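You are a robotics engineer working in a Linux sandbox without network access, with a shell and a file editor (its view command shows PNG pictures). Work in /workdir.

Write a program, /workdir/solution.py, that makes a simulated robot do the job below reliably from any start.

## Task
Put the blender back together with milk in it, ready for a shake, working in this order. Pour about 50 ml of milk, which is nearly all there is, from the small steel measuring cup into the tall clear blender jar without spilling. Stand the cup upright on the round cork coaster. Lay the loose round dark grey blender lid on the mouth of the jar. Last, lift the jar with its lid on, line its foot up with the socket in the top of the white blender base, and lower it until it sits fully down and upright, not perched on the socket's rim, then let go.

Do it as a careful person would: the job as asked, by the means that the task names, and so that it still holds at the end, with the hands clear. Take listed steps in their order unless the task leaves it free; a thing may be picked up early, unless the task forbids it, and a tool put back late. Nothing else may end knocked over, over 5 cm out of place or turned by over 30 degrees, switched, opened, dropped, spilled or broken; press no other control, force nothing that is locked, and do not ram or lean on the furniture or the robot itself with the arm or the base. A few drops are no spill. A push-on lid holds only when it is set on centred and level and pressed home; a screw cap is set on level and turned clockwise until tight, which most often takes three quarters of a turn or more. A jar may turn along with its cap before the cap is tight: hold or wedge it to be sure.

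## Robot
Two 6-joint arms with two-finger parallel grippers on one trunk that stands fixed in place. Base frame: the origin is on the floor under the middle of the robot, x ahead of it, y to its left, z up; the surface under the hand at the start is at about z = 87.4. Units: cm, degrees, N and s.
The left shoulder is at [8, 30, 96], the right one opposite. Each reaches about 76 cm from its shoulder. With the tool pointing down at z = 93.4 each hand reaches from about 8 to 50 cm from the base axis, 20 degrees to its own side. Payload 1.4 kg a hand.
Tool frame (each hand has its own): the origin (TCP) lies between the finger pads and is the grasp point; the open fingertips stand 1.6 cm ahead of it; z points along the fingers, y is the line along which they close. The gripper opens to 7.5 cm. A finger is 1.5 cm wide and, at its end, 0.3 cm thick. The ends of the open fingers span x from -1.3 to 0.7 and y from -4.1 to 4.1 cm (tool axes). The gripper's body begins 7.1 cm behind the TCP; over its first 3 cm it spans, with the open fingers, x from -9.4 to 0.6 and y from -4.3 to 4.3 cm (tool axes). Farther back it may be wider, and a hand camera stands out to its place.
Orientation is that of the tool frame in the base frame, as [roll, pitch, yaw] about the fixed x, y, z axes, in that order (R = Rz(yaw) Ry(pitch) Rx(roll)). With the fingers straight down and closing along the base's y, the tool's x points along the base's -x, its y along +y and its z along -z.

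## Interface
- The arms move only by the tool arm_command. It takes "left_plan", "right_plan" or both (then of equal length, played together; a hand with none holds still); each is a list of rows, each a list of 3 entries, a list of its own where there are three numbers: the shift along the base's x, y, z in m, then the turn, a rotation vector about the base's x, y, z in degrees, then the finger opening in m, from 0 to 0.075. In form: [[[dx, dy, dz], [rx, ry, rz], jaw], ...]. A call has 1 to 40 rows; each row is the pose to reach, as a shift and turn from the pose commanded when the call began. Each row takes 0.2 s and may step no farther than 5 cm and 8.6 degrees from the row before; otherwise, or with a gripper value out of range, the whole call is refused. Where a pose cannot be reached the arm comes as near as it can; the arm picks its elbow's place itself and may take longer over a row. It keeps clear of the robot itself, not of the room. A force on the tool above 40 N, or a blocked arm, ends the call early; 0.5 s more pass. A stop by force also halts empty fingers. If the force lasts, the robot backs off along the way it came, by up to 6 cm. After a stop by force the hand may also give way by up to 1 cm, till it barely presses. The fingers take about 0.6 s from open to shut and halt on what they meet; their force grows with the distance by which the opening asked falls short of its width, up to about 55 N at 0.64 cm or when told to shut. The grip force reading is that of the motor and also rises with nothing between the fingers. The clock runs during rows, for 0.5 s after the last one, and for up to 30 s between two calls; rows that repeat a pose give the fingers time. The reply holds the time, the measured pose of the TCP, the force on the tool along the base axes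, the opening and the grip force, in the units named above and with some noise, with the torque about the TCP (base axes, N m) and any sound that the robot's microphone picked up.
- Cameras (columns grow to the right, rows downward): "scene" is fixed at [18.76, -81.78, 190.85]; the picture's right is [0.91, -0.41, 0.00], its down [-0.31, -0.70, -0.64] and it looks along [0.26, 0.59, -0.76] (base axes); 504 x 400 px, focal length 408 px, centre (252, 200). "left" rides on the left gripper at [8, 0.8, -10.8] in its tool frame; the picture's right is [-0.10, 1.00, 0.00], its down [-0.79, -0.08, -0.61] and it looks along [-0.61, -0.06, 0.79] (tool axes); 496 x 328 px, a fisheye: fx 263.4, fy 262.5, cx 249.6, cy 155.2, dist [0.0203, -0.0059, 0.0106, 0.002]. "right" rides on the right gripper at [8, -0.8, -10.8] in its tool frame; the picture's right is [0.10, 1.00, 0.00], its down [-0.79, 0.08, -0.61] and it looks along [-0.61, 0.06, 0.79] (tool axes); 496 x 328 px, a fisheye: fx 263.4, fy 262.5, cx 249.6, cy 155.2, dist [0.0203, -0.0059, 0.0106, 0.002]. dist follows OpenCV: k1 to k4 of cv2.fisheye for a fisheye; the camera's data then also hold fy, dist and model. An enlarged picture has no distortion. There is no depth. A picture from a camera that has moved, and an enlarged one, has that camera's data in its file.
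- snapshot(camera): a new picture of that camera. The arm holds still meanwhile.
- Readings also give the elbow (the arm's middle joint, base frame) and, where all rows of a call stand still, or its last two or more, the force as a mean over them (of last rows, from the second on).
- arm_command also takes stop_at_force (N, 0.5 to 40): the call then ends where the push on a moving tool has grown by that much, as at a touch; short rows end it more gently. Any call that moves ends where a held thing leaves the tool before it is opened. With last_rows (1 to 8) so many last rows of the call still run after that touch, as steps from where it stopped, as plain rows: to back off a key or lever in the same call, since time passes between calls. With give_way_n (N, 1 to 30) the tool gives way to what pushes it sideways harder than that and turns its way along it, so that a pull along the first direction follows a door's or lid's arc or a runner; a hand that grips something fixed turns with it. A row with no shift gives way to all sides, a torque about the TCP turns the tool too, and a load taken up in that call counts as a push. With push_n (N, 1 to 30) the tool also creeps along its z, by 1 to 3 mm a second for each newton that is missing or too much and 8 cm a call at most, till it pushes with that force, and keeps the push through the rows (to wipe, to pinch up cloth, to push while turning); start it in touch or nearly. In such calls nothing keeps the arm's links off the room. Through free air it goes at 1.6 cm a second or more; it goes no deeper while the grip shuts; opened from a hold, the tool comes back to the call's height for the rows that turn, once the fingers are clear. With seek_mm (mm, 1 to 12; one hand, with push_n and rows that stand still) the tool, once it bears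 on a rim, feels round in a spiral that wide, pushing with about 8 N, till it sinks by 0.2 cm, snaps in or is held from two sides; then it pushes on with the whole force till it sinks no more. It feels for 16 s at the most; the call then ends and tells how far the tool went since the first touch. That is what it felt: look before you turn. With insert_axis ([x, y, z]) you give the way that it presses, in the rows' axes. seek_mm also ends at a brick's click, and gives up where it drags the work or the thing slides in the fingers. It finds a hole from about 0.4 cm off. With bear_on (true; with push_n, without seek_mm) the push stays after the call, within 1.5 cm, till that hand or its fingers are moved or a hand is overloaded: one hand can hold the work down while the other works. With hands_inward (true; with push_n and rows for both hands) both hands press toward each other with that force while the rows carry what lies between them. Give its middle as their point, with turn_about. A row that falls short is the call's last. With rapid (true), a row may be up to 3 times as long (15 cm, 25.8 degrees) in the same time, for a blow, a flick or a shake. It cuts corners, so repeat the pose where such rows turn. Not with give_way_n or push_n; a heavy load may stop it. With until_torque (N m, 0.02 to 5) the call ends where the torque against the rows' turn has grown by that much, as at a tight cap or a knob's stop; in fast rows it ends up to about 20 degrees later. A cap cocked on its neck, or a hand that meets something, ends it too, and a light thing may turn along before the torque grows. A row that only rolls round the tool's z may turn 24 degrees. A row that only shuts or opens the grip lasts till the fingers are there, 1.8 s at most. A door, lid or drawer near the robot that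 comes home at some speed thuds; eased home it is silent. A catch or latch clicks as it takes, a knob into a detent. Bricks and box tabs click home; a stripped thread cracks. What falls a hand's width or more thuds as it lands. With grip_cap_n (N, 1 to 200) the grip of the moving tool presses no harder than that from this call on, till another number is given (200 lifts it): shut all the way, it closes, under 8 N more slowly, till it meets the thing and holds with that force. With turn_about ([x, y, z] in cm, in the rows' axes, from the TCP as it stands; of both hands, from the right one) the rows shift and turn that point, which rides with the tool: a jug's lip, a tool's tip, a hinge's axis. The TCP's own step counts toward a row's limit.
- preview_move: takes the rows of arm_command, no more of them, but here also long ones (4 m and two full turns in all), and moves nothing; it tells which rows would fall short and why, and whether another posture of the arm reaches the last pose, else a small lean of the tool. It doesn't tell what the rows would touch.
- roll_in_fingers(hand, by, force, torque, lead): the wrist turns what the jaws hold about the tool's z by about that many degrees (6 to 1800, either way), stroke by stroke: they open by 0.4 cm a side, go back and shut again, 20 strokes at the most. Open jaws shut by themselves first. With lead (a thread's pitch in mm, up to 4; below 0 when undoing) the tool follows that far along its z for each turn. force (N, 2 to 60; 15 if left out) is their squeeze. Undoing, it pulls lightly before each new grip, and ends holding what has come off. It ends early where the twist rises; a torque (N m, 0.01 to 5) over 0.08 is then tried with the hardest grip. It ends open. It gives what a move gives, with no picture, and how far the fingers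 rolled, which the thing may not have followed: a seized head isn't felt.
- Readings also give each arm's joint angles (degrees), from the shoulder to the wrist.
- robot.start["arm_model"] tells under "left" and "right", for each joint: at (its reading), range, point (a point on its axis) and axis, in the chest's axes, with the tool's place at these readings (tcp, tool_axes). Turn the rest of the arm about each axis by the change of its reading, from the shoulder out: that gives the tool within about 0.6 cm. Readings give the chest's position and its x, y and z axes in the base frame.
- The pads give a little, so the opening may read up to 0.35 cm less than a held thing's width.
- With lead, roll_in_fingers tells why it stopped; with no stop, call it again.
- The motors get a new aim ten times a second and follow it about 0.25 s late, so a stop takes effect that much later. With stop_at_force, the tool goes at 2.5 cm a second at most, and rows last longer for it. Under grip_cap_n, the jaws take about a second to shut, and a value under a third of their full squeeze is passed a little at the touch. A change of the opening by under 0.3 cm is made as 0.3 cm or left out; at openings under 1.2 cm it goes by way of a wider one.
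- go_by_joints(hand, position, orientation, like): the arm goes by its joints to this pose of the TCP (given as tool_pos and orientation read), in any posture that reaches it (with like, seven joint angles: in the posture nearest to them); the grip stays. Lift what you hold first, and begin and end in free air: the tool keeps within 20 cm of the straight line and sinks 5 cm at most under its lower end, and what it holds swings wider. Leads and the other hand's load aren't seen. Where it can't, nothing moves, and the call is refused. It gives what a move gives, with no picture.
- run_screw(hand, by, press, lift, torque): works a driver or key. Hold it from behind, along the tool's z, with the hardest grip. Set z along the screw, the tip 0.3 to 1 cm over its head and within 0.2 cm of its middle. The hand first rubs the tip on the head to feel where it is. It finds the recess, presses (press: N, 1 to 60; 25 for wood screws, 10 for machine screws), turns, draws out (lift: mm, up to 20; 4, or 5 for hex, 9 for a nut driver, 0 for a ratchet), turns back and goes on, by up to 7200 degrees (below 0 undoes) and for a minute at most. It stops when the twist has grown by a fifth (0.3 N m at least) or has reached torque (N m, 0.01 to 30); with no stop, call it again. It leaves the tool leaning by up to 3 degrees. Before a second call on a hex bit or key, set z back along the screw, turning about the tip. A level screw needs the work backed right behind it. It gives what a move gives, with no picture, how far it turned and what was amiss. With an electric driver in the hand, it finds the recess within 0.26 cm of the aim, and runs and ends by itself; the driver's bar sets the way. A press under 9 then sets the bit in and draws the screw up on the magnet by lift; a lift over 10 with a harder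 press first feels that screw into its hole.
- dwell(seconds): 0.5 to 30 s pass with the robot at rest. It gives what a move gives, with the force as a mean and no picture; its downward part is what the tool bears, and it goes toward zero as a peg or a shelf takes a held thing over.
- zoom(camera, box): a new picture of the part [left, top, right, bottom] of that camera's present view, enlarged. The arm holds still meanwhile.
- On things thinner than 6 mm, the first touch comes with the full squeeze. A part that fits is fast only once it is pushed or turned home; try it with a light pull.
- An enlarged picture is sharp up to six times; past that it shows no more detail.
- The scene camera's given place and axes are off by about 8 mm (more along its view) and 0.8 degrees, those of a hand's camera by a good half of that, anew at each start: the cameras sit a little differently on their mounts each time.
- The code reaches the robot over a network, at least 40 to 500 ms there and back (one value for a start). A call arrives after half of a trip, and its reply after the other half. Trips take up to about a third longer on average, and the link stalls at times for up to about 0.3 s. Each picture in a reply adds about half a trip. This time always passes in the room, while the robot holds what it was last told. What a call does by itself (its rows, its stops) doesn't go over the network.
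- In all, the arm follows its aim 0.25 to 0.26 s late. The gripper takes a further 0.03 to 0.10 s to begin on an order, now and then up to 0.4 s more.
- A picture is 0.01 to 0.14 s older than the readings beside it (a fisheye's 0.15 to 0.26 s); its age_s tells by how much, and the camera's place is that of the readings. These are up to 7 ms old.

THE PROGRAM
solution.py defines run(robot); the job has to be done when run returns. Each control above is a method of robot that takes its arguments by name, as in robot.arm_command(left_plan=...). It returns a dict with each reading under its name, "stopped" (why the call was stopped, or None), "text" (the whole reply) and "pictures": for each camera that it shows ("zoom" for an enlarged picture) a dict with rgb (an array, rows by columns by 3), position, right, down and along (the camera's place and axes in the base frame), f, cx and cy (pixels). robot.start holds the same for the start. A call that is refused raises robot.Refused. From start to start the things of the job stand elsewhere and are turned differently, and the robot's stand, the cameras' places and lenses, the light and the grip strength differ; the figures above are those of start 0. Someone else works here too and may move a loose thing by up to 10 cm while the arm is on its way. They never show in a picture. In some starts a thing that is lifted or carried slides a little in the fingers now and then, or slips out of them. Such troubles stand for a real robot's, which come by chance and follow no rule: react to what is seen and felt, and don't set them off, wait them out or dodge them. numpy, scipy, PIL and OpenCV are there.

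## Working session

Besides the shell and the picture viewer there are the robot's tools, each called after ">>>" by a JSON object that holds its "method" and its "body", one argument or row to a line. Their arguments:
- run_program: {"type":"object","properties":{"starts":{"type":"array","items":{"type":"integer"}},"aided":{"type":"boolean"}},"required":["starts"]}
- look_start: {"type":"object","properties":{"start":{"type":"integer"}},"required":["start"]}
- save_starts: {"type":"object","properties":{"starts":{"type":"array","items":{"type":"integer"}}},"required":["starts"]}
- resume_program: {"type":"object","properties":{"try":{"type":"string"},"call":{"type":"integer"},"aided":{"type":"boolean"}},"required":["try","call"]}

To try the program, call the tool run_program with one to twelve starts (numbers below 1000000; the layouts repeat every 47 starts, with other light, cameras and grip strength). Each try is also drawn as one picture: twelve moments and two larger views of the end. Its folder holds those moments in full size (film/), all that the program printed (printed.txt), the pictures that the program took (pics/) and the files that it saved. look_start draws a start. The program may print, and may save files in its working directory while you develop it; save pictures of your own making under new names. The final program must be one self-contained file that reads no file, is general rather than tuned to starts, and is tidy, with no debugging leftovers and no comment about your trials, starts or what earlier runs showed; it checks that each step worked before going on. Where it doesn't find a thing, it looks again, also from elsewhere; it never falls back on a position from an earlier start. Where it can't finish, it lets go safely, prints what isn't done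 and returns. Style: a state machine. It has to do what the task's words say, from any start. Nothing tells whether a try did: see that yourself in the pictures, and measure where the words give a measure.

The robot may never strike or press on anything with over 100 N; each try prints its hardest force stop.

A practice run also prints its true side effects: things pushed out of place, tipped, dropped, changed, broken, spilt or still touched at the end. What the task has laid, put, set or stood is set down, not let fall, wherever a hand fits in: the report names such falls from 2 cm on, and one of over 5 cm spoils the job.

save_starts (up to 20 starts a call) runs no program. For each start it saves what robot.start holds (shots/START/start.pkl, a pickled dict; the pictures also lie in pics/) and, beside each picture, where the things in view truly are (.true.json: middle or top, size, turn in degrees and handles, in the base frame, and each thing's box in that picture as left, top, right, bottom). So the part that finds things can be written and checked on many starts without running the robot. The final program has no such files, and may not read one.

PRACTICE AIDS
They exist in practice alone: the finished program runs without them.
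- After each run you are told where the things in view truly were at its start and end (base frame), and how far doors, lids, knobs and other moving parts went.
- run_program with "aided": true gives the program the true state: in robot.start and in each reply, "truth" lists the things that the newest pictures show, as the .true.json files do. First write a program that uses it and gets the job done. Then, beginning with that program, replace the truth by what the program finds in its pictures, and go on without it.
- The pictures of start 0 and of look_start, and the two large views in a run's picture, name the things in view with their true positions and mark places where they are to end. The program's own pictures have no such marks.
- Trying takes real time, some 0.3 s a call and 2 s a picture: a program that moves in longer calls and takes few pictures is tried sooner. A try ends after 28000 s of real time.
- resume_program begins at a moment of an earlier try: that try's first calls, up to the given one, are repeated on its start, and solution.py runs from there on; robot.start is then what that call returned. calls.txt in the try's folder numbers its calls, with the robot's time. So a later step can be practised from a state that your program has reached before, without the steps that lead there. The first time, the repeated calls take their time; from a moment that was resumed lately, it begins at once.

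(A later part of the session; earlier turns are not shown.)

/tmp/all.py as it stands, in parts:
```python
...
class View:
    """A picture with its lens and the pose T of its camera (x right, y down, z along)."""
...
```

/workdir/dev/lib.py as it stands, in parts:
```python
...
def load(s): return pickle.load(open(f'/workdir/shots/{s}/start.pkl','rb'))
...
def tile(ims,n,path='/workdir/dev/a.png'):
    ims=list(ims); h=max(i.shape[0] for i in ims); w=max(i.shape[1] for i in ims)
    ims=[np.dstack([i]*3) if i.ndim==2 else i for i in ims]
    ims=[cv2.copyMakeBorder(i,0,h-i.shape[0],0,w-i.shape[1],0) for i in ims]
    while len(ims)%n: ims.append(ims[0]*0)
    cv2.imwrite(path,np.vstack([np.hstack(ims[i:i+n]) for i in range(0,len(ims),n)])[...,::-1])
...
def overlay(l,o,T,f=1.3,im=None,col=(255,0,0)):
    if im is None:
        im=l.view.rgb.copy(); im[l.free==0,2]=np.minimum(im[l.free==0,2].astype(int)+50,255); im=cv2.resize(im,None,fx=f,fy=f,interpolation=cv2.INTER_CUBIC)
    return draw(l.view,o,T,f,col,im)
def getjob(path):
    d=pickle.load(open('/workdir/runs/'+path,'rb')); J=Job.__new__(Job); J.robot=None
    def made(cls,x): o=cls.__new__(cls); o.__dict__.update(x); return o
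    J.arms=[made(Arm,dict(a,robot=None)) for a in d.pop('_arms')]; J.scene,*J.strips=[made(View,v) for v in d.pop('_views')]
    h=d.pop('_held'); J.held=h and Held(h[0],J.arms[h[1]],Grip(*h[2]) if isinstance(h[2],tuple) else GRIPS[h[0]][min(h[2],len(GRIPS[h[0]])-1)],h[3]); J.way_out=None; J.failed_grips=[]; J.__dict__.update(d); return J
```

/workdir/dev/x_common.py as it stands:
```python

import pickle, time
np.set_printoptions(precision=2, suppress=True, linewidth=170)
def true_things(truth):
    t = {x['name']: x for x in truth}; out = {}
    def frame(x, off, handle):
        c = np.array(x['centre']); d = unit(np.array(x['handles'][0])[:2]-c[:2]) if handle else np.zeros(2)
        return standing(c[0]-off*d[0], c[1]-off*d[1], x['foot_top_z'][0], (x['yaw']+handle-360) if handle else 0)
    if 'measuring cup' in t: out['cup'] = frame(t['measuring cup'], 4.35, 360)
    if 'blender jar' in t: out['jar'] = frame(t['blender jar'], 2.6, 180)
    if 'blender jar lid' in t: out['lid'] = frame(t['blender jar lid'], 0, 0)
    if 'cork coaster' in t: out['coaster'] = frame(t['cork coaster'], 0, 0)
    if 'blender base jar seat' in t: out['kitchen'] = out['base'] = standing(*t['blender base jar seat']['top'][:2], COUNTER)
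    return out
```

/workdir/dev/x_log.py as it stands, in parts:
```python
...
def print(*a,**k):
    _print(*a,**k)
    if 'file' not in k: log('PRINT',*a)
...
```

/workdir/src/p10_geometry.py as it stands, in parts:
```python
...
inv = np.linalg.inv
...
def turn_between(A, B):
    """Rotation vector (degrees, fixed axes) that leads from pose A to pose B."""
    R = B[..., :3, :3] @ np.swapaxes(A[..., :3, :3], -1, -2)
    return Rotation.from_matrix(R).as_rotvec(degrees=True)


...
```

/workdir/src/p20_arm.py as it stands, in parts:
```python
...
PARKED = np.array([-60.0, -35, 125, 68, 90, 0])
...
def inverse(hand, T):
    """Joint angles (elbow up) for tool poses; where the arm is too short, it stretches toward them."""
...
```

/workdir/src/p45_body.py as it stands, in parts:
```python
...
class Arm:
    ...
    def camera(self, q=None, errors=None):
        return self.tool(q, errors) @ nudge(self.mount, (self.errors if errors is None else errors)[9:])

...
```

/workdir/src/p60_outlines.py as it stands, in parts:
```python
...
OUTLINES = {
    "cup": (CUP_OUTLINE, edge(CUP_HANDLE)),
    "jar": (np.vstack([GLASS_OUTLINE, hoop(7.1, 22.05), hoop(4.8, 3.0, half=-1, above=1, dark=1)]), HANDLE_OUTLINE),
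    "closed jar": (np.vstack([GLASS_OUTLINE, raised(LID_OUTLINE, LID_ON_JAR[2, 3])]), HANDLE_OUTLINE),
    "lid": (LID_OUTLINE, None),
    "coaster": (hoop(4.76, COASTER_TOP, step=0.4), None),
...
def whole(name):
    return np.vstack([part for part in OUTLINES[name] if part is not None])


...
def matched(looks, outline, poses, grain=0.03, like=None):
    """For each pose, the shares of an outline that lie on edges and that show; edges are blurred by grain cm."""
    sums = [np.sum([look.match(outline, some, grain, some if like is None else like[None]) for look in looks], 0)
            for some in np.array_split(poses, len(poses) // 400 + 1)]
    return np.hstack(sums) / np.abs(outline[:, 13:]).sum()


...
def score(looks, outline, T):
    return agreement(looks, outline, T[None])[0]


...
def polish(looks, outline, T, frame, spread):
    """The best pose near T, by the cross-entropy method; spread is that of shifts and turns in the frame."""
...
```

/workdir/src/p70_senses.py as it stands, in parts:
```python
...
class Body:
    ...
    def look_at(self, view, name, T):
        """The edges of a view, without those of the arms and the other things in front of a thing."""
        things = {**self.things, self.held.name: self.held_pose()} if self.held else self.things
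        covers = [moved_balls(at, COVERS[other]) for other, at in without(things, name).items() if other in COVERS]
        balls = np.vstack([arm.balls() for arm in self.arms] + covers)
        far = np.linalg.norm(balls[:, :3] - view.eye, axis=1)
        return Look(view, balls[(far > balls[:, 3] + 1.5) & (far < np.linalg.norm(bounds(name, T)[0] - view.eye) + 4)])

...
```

View /workdir/dev/a.png

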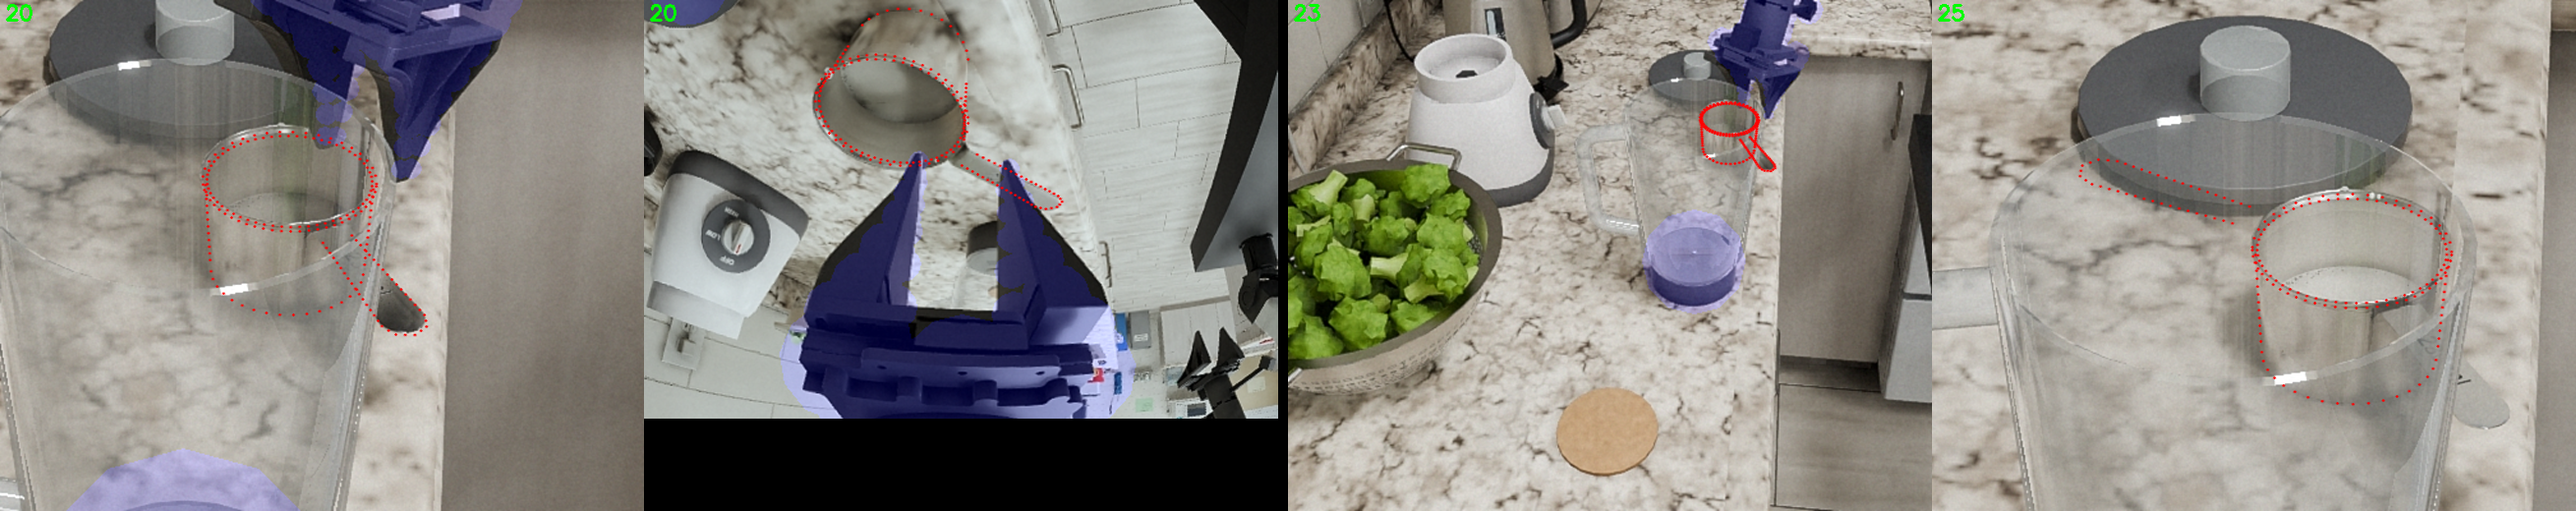

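```bash
cd /workdir; ls runs/060_start503/pics/*.png | xargs -n1 basename | tr '\n' ' ' | cut -c1-1500; echo; cat runs/060_start503/pics/101_right.json | tr -d ' \n' | cut -c1-600; echo; sed -n 1,50p src/p50_camera.py; sed -n '228,240p' runs/060_start496/calls.txt | tr '\n' ';'; ls runs/060_start496/pics/*.png | xargs -n1 basename | tr '\n' ' ' | cut -c1500-2700
```

```text
000_left.png 000_right.png 000_scene.png 009_zoom.png 010_zoom.png 011_zoom.png 012_zoom.png 013_zoom.png 014_zoom.png 015_zoom.png 016_zoom.png 017_zoom.png 019_zoom.png 020_zoom.png 021_zoom.png 022_zoom.png 024_zoom.png 025_zoom.png 026_zoom.png 027_zoom.png 029_zoom.png 030_zoom.png 031_zoom.png 032_zoom.png 033_zoom.png 036_left.png 037_zoom.png 039_left.png 040_zoom.png 043_left.png 044_zoom.png 059_left.png 060_zoom.png 063_left.png 064_zoom.png 066_left.png 067_zoom.png 070_left.png 071_zoom.png 075_left.png 076_zoom.png 079_zoom.png 082_right.png 083_zoom.png 085_right.png 086_zoom.png 089_right.png 090_zoom.png 092_right.png 093_zoom.png 097_right.png 098_zoom.png 101_right.png 102_zoom.png 104_right.png 105_zoom.png 108_right.png 109_zoom.png 111_zoom.png 113_zoom.png 114_zoom.png 115_zoom.png 116_zoom.png 118_zoom.png 119_zoom.png 121_zoom.png 122_zoom.png 123_right.png 124_zoom.png 125_zoom.png 127_zoom.png 129_zoom.png 131_zoom.png 132_right.png 141_zoom.png 142_right.png 143_zoom.png 146_zoom.png 147_zoom.png 148_zoom.png 149_right.png 153_zoom.png 154_zoom.png 155_right.png 156_zoom.png 157_right.png 161_zoom.png 162_right.png 171_zoom.png 172_right.png 174_zoom.png 175_zoom.png 177_zoom.png 178_zoom.png 181_zoom.png 184_zoom.png 186_zoom.png 188_zoom.png 189_left.png 190_zoom.png 194_zoom.png 195_zoom.png 196_zoom.png 198_zoom.png 199_zoom.png 201_zoom.png 203_zoom.png 205_zoom.png 208_zoom.png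 209_right.png 210_zoom.png 212_zoom.png 213_zoom.png 214_zoom.png

{"position":[25.64,-26.47,116.34],"right":[-0.5485,-0.6474,-0.5291],"down":[-0.4837,0.7618,-0.4308],"along":[0.682,0.0197,-0.731],"f":263.4,"cx":249.6,"cy":155.2,"fy":262.5,"dist":[0.0203,-0.0059,0.0106,0.002],"model":"fisheye","age_s":0.183}

# ---------------------------------------------------------------- pictures


class View:
    """A picture with its lens and the pose T of its camera (x right, y down, z along)."""

    def __init__(self, picture, T=None):
        self.rgb = np.ascontiguousarray(picture["rgb"])
        self.grey = cv2.cvtColor(self.rgb, cv2.COLOR_RGB2GRAY).astype(np.float32)
        u, _, vt = np.linalg.svd(np.array([picture["right"], picture["down"], picture["along"]]).T)
        self.given = pose(u @ vt, picture["position"])
        self.T = self.given if T is None else T
        self.focal = np.array([picture["f"], picture.get("fy", picture["f"])])
        self.centre = np.array([picture["cx"], picture["cy"]]) - 0.5
        self.fisheye = np.array(picture["dist"]) if picture.get("model") == "fisheye" else None
        self.size = np.array(self.grey.shape[::-1])

    @property
    def eye(self):
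        return self.T[:3, 3]

    def _stretch(self, angle):
        return 1 + np.polyval(np.r_[self.fisheye[::-1], 0], angle * angle)

    def project(self, X, T=None):
        T = self.T if T is None else T
        d = (X - T[:3, 3]) @ T[:3, :3]
        if self.fisheye is None:
            return d[..., :2] / np.maximum(d[..., 2:], 1e-3) * self.focal + self.centre
        r = np.hypot(d[..., 0], d[..., 1]) + 1e-9
        angle = np.minimum(np.arctan2(r, d[..., 2]), 1.6)
        return d[..., :2] * (angle * self._stretch(angle) / r)[..., None] * self.focal + self.centre

    def ground(self, X, T):
        """Where points seen on the counter lie if the camera stands at T instead."""
        d = (X - self.eye) @ self.T[:3, :3] @ T[:3, :3].T
        return T[:3, 3] + d * (COUNTER - T[2, 3]) / d[..., 2:]

    def inside(self, uv, border=2):
        return ((uv > border) & (uv < self.size - 1 - border)).all(-1)


def hidden(eye, X, balls, margin=0.3):
    """Which of the points X (n, 3) lie behind one of the balls, seen from the eye."""
    far = np.linalg.norm(X - eye, axis=-1, keepdims=True)
    c = balls[:, :3] - eye
    depth = (X - eye) / far @ c.T
    aside = (c * c).sum(-1) - depth ** 2
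    return ((depth > 0.5) & (depth < far) & (aside < (balls[:, 3] + margin) ** 2)).any(-1)

228 321.1 s arm_command;229 321.2 s zoom;230 325.7 s arm_command;231 325.8 s zoom;232 327.8 s arm_command;233 327.9 s zoom;234 329.4 s arm_command;235 329.4 s zoom;236 329.6 s snapshot;237 330.2 s zoom;238 336.5 s arm_command;239 336.6 s zoom;240 337.8 s zoom;216_zoom.png 217_left.png 219_zoom.png 220_zoom.png 221_left.png 224_zoom.png 225_zoom.png 226_left.png 228_zoom.png 229_zoom.png 230_left.png 231_zoom.png 232_left.png 242_zoom.png 243_left.png 244_zoom.png 246_zoom.png 247_zoom.png 249_zoom.png 250_zoom.png 251_left.png 252_zoom.png 254_zoom.png 255_zoom.png 259_zoom.png 261_zoom.png 263_zoom.png 265_zoom.png 266_right.png 267_zoom.png 269_zoom.png 270_zoom.png 272_zoom.png 274_zoom.png 276_zoom.png 278_zoom.png 280_zoom.png 282_zoom.png 283_right.png 284_zoom.png 287_zoom.png 288_zoom.png 289_zoom.png 291_zoom.png 293_zoom.png 295_zoom.png 298_zoom.png 300_zoom.png 301_right.png 302_zoom.png 304_zoom.png 305_zoom.png 306_zoom.png 308_zoom.png 310_zoom.png 313_zoom.png 315_zoom.png 317_zoom.png 318_right.png 319_zoom.png 321_zoom.png 322_zoom.png 323_zoom.png 325_zoom.png 327_zoom.png 330_zoom.png 332_zoom.png 334_zoom.png 335_right.png 336_zoom.png 338_zoom.png 339_zoom.png 340_zoom.png 342_zoom.png 344_zoom.png 347_zoom.png 349_zoom.png 351_zoom.png 352_right.png 353_zoom.png 355_zoom.png 356_zoom.png 357_zoom.png 359_zoom.png 361_zoom.png 364_zoom.png 366_zoom.png 368_zoom.png 369_right.png 378_zoom.png 379_right.png 384_zoom.p
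```

```bash
cd /workdir/dev; cat >> lib.py <<'E'
def getpic(run,n):
    f=glob.glob(f'/workdir/runs/{run}/pics/{n:03d}_*.png')[0]; p=json.load(open(f[:-3]+'json')); p['rgb']=cv2.imread(f)[...,::-1]; return View(p),f[:-4].split('_')[-1]
def rebuilt(run,J,name,nz,nh):
    z,_=getpic(run,nz); z.T=J.scene.T@inv(J.scene.given)@z.given
    h,hand=getpic(run,nh); arm=[a for a in J.arms if a.hand==hand][0]
    for a in J.arms: a.q=PARKED.copy()*1.0
    arm.q=inverse(hand,h.T@inv(arm.mount)); arm.width={'cup':4.6,'lid':6.8}.get(name,3.6); h.T=arm.camera()
    return [J.look_at(v,name,J.things[name]) for v in (z,h)],arm
E
cat > s1.py <<'E'
from lib import *
ims=[]
for run,st,name,ps in (('060_start503',149,'cup',[(188,189)]),('060_start496',224,'jar',[(265,266),(282,283),(368,369)])):
    J=getjob(f'{run}/state{st}.pkl')
    for nz,nh in ps:
        looks,arm=rebuilt(run,J,name,nz,nh); T0=J.things[name]
        T=polish(looks,whole(name),T0,T0,[0.3,0.3,0.15,0,0,1.5])
        print(name,(T-T0)[:3,3],[round(score(looks,p,T),2) for p in OUTLINES[name]],[[matched([l],p,T[None])[:,0] for p in OUTLINES[name]] for l in looks])
        ims+=[overlay(l,whole(name),T) for l in looks]
tile(ims,4)
E
export OMP_NUM_THREADS=1; python s1.py
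```

```text
cup [0.05 0.29 0.55] [np.float64(0.3), np.float64(0.16)] [[array([0.14, 0.35]), array([0.22, 0.78])], [array([0.13, 0.52]), array([-0.01,  0.56])]]
jar [ 0.02  0.16 -0.17] [np.float64(0.19), np.float64(0.4)] [[array([0.08, 0.38]), array([0.09, 0.42])], [array([0.03, 0.18]), array([0.44, 0.9 ])]]
jar [-0.13  0.21 -0.12] [np.float64(0.13), np.float64(0.43)] [[array([0.05, 0.41]), array([0.07, 0.51])], [array([0.03, 0.17]), array([0.47, 0.72])]]
jar [ 0.05 -0.03 -0.08] [np.float64(0.2), np.float64(0.42)] [[array([0.11, 0.47]), array([0.1 , 0.58])], [array([0.01, 0.16]), array([0.43, 0.66])]]
```

View /workdir/dev/a.png

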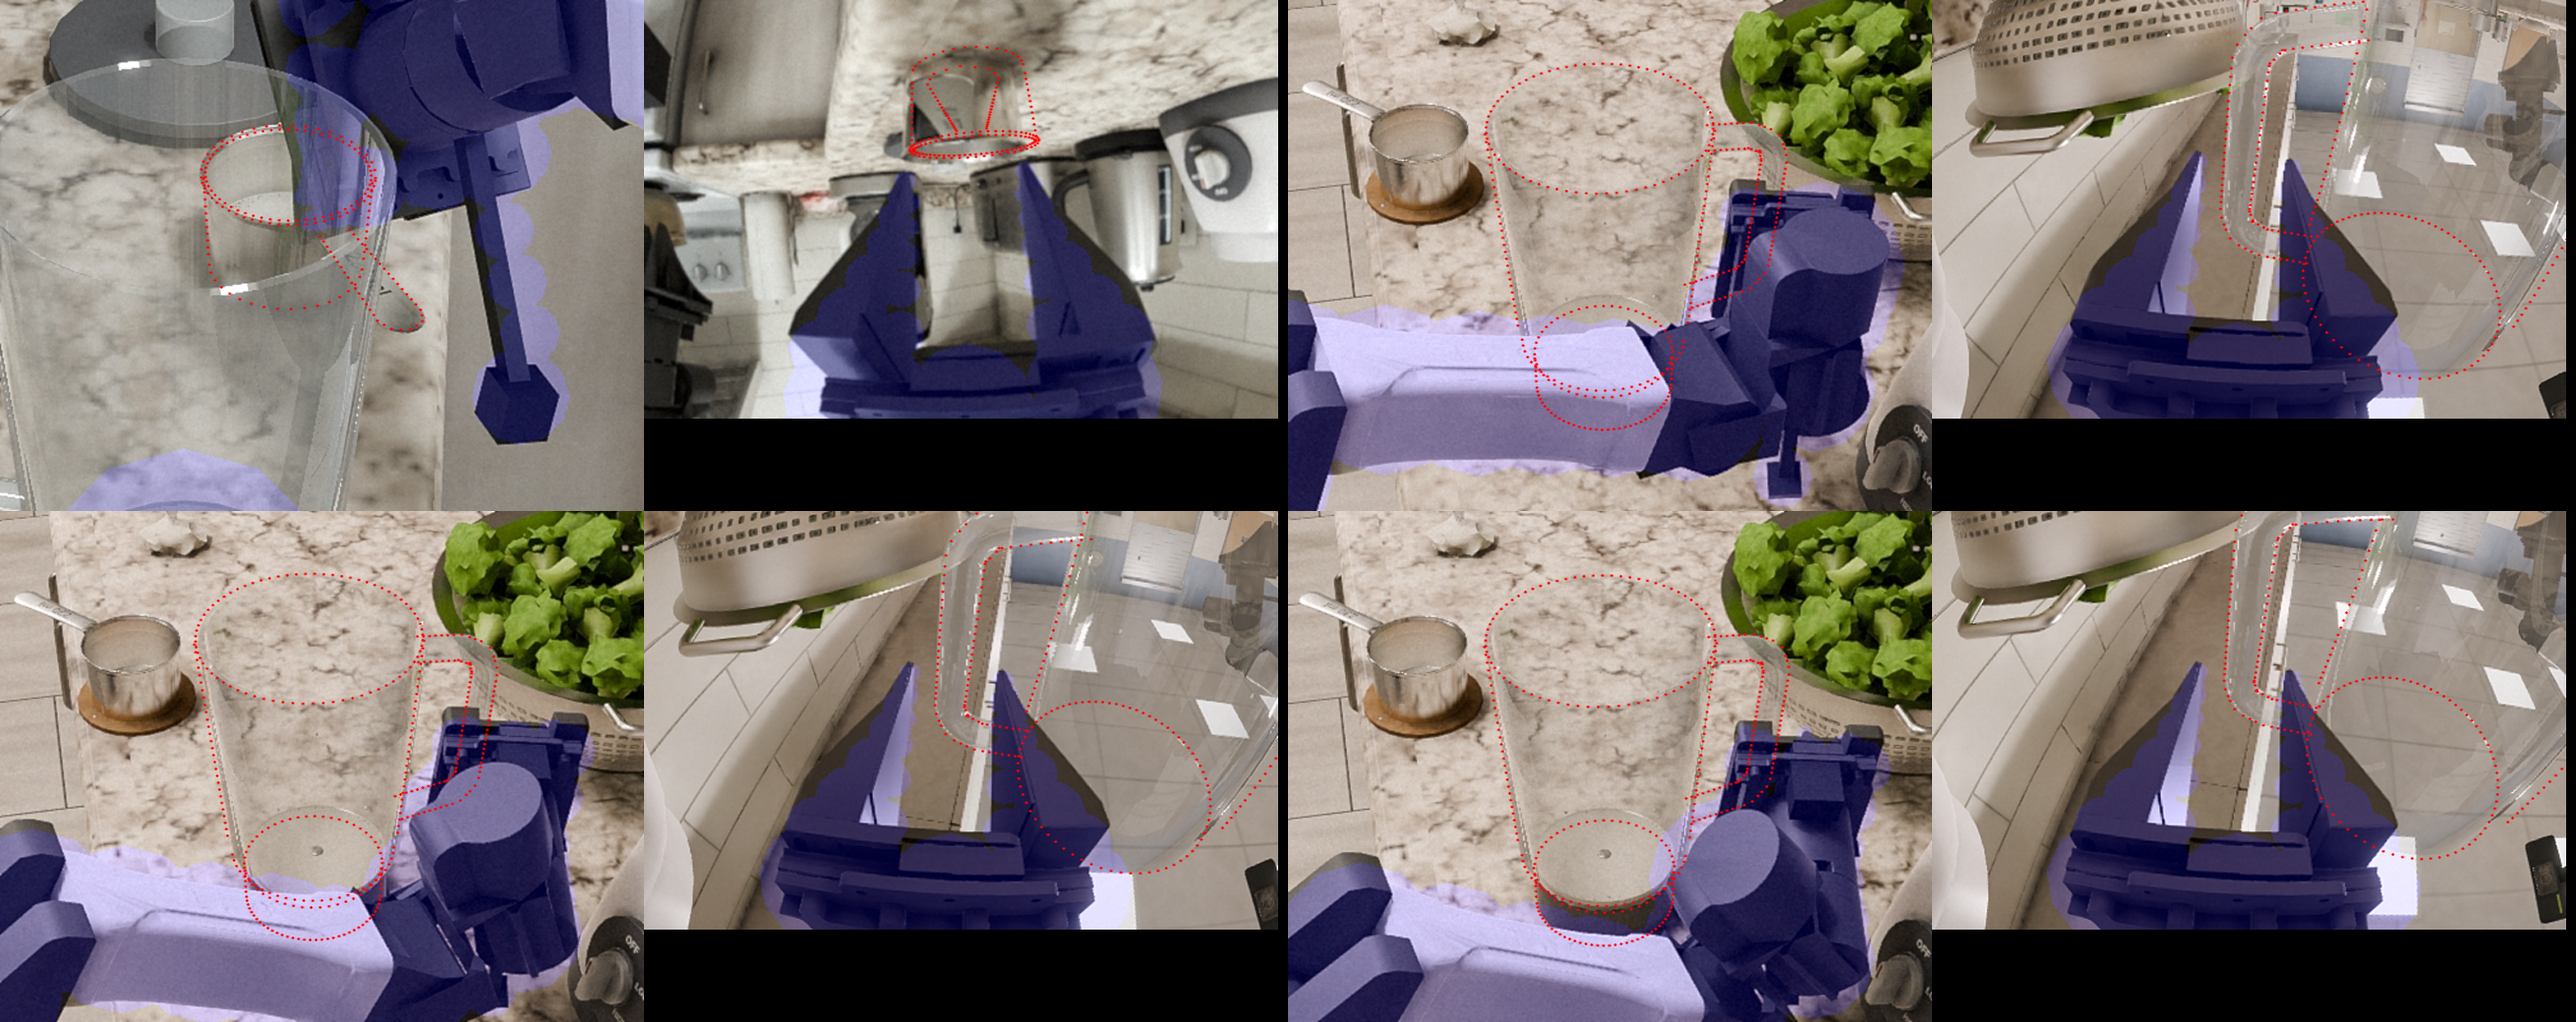

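```bash
cd /workdir/dev; cat > s1.py <<'E'
from lib import *
ims=[]
for run,st,name,ps in (('060_start503',149,'cup',[(188,189)]),('060_start496',224,'jar',[(265,266),(282,283),(368,369)])):
    J=getjob(f'{run}/state{st}.pkl')
    for nz,nh in ps:
        looks,arm=rebuilt(run,J,name,nz,nh); T0=J.things[name]
        for sp in ([0.3,0.3,0.3,0,0,1.5],[0.5,0.5,0.5,0,0,2],[0.5,0.5,0.5,1.5,1.5,2]):
            T=polish(looks[1:],whole(name),T0,T0,sp)
            print(name,(T-T0)[:3,3],turn_between(T0,T),[round(score(looks[1:],p,T),2) for p in OUTLINES[name]],[[matched([l],p,T[None])[:,0] for p in OUTLINES[name]] for l in looks[1:]])
            if name=='cup': ims+=[overlay(looks[1],whole(name),T,4)[100:700,600:1500]]
tile(ims,3)
E
export OMP_NUM_THREADS=1; python s1.py; cat ../src/p55_calibration.py; sed -n '50,140p' ../src/p50_camera.py
```

```text
cup [-0.34 -0.45  0.61] [ 0.    0.   -0.79] [np.float64(0.41), np.float64(0.54)] [[array([0.21, 0.52]), array([0.29, 0.54])]]
cup [-0.34 -0.46  0.61] [ 0.    0.   -0.77] [np.float64(0.41), np.float64(0.53)] [[array([0.21, 0.52]), array([0.29, 0.54])]]
cup [-0.06 -0.8   0.79] [-1.72 -0.69  0.08] [np.float64(0.45), np.float64(0.58)] [[array([0.24, 0.52]), array([0.34, 0.59])]]
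jar [-0.08  0.56 -0.03] [ 0.    0.   -1.45] [np.float64(0.13), np.float64(0.5)] [[array([0.05, 0.19]), array([0.45, 0.91])]]
jar [-0.07  0.65 -0.  ] [ 0.    0.   -1.84] [np.float64(0.14), np.float64(0.49)] [[array([0.06, 0.19]), array([0.45, 0.91])]]
jar [-0.06  0.29 -0.05] [-1.17 -0.14 -1.54] [np.float64(0.13), np.float64(0.51)] [[array([0.05, 0.18]), array([0.46, 0.9 ])]]
jar [-0.05  0.52  0.01] [ 0.   0.  -0.6] [np.float64(0.08), np.float64(0.65)] [[array([0.03, 0.18]), array([0.47, 0.72])]]
jar [-0.02  0.74  0.07] [ 0.    0.   -0.56] [np.float64(0.12), np.float64(0.64)] [[array([0.05, 0.18]), array([0.46, 0.72])]]
jar [-0.09  0.6   0.03] [-0.38  0.16 -1.13] [np.float64(0.1), np.float64(0.66)] [[array([0.04, 0.17]), array([0.47, 0.72])]]
jar [-0.06  0.01 -0.1 ] [0.   0.   0.56] [np.float64(0.06), np.float64(0.66)] [[array([0.02, 0.16]), array([0.44, 0.66])]]
jar [-0.01  0.6  -0.01] [ 0.    0.   -1.96] [np.float64(0.08), np.float64(0.69)] [[array([0.03, 0.17]), array([0.47, 0.68])]]
jar [-0.05  0.63  0.01] [ 0.15  0.19 -1.9 ] [np.float64(0.08), np.float64(0.68)] [[array([0.03, 0.17]), array([0.46, 0.68])]]
def true_cameras(scene, arms, sightings):
    """Finds the true pose of the scene camera and sets the errors of the arms.

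    A sighting is (arm, joint angles, hand view, pixels, places on the counter as the scene view shows them).
    """
    given, starts = scene.given, [view.T for _, _, view, _, _ in sightings]
    own = {arm: slice(6 + 15 * i, 21 + 15 * i) for i, arm in enumerate(arms)}
    shared = 6 + 15 * len(arms)
    spread = np.r_[[0.8] * 6, np.tile(Arm.ERROR_SPREAD, len(arms))]

    def misfit(i, x):
        arm, q, view, uv, X = sightings[i]
        C, model = nudge(starts[i], x[shared + 6 * i:][:6]), arm.camera(q, x[own[arm]])
        off = (view.project(scene.ground(X, nudge(given, x[:6])), C) - uv).ravel() / 0.35
        return np.r_[off / (1 + off * off / 4) ** 0.25, (C[:3, 3] - model[:3, 3]) / 0.1, turn_between(model, C) / 0.25]

    x = np.r_[scene.eye - given[:3, 3], turn_between(given, scene.T), *(arm.errors for arm in arms),
              np.zeros(6 * len(sightings))]
    for _ in range(5):
        weight = np.r_[spread ** -2, np.zeros(len(x) - shared)]
        normal, slope = np.diag(weight), weight * x
        for i, (arm, *_) in enumerate(sightings):
            columns, r = np.r_[0:6, own[arm], shared + 6 * i + np.arange(6)], misfit(i, x)
            J = np.stack([misfit(i, x + 1e-4 * (np.arange(len(x)) == c)) - r for c in columns], 1) / 1e-4
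            normal[np.ix_(columns, columns)] += J.T @ J
            slope[columns] += J.T @ r
        x -= np.linalg.solve(normal, slope)
    for arm in arms:
        arm.errors = x[own[arm]]
    return nudge(given, x[:6])




class CounterMap:
    """The counter's grain seen from above by the scene camera; hand pictures are located on it."""

    CELL = 0.125
    CORNER = np.array([28.0, -80.0])
    GRID = np.dstack(np.meshgrid(np.arange(28, 84, CELL), np.arange(-80, 52, CELL), COUNTER))

    def __init__(self, views):
        grey, self.known = np.zeros(self.GRID.shape[:2], np.float32), np.zeros(self.GRID.shape[:2], bool)
        for view in views:
            top, seen = self._from_above(view)
            grey[seen] = top[seen]
            self.known |= seen
        self.grain = self._grain(grey, self.known)
        self.sift = cv2.SIFT_create(contrastThreshold=0.03)
        self.spots, self.marks = self._features(self.grain, self.known)

    def _points(self, cells):
        return np.c_[np.asarray(cells) * self.CELL + self.CORNER, np.full(len(cells), COUNTER)]

    def _from_above(self, view):
        uv = view.project(self.GRID).astype(np.float32)
        top = cv2.remap(view.grey, uv, None, cv2.INTER_CUBIC)
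        d = self.GRID - view.eye
        pixel = (d * d).sum(-1) / np.abs(d[..., 2]) / view.focal[0]
        return top, view.inside(uv) & (pixel < 0.55) & (top > 0.3 * np.percentile(view.grey, 80))

    @staticmethod
    def _grain(grey, seen):
        weight, log = seen.astype(np.float32), np.log(np.maximum(grey, 8))
        mean = cv2.GaussianBlur(log * weight, (0, 0), 12) / (cv2.GaussianBlur(weight, (0, 0), 12) + 1e-6)
        return np.clip(128 + 260 * cv2.GaussianBlur((log - mean) * weight, (0, 0), 1.2), 0, 255).astype(np.uint8)

    def _features(self, grain, seen):
        keys, marks = self.sift.detectAndCompute(grain, cv2.erode(seen.astype(np.uint8), np.ones((7, 7))))
        return np.array([k.pt for k in keys]), marks

    def _feature_pairs(self, view):
        top, seen = self._from_above(view)
        spots, marks = self._features(self._grain(top, seen), seen)
        if len(spots) < 12:
            return [], []
        near = cdist(spots, self.spots) < 12 / self.CELL
        unlike = cdist(marks, self.marks) + 1e4 * ~near
        best, rows = np.argsort(unlike, 1)[:, :2], np.arange(len(spots))
        good = unlike[rows, best[:, 0]] < 0.85 * unlike[rows, best[:, 1]]
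        if good.sum() < 12:
            return [], []
        a, b = spots[good], self.spots[best[good, 0]]
        agree = cv2.findHomography(a, b, cv2.RANSAC, 3.0, maxIters=5000)[1].ravel() > 0
        return a[agree], b[agree]

    def _patch_pairs(self, view, half=12, search=5):
        top, seen = self._from_above(view)
        grain, wide = self._grain(top, seen), half + search
        usable = cv2.blur((seen & self.known).astype(np.float32), (2 * half + 1,) * 2) > 0.95
        a, b = [], []
        for y, x in np.argwhere(usable[wide:-wide:half, wide:-wide:half]) * half + wide:
            c = cv2.matchTemplate(self.grain[y - wide:y + wide + 1, x - wide:x + wide + 1],
                                  grain[y - half:y + half + 1, x - half:x + half + 1], cv2.TM_CCOEFF_NORMED)
            _, best, _, (i, j) = cv2.minMaxLoc(c)
            if best < 0.8 or min(i, j) == 0 or max(i, j) == 2 * search:
                continue
            c = c[j - 1:j + 2, i - 1:i + 2]
            mixed = (c[2, 2] + c[0, 0] - c[2, 0] - c[0, 2]) / 4
            curve = np.array([[c[1, 2] + c[1, 0] - 2 * best, mixed], [mixed, c[2, 1] + c[0, 1] - 2 * best]])
            if np.linalg.eigvalsh(curve).max() < -0.01:
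                slope = np.array([c[1, 2] - c[1, 0], c[2, 1] - c[0, 1]]) / 2
                a.append([x, y])
                b.append(np.array([x + i - search, y + j - search]) - np.linalg.solve(curve, slope))
        return a, b

    def locate(self, view):
        """Corrects view.T by the grain. Gives the matched pixels and places, or None."""
        for pairs in (self._feature_pairs, self._patch_pairs, self._patch_pairs):
            a, b = pairs(view)
            if len(a) < 20:
                return None
            uv, X, T = view.project(self._points(a)), self._points(b), view.T
            fit = least_squares(lambda x: (view.project(X, nudge(T, x)) - uv).ravel(), np.zeros(6),
                                loss="cauchy", f_scale=0.5)
            view.T = nudge(T, fit.x)
        good = np.linalg.norm(fit.fun.reshape(-1, 2), axis=1) < 1.0
        return (uv[good], X[good]) if good.sum() >= 45 else None
```

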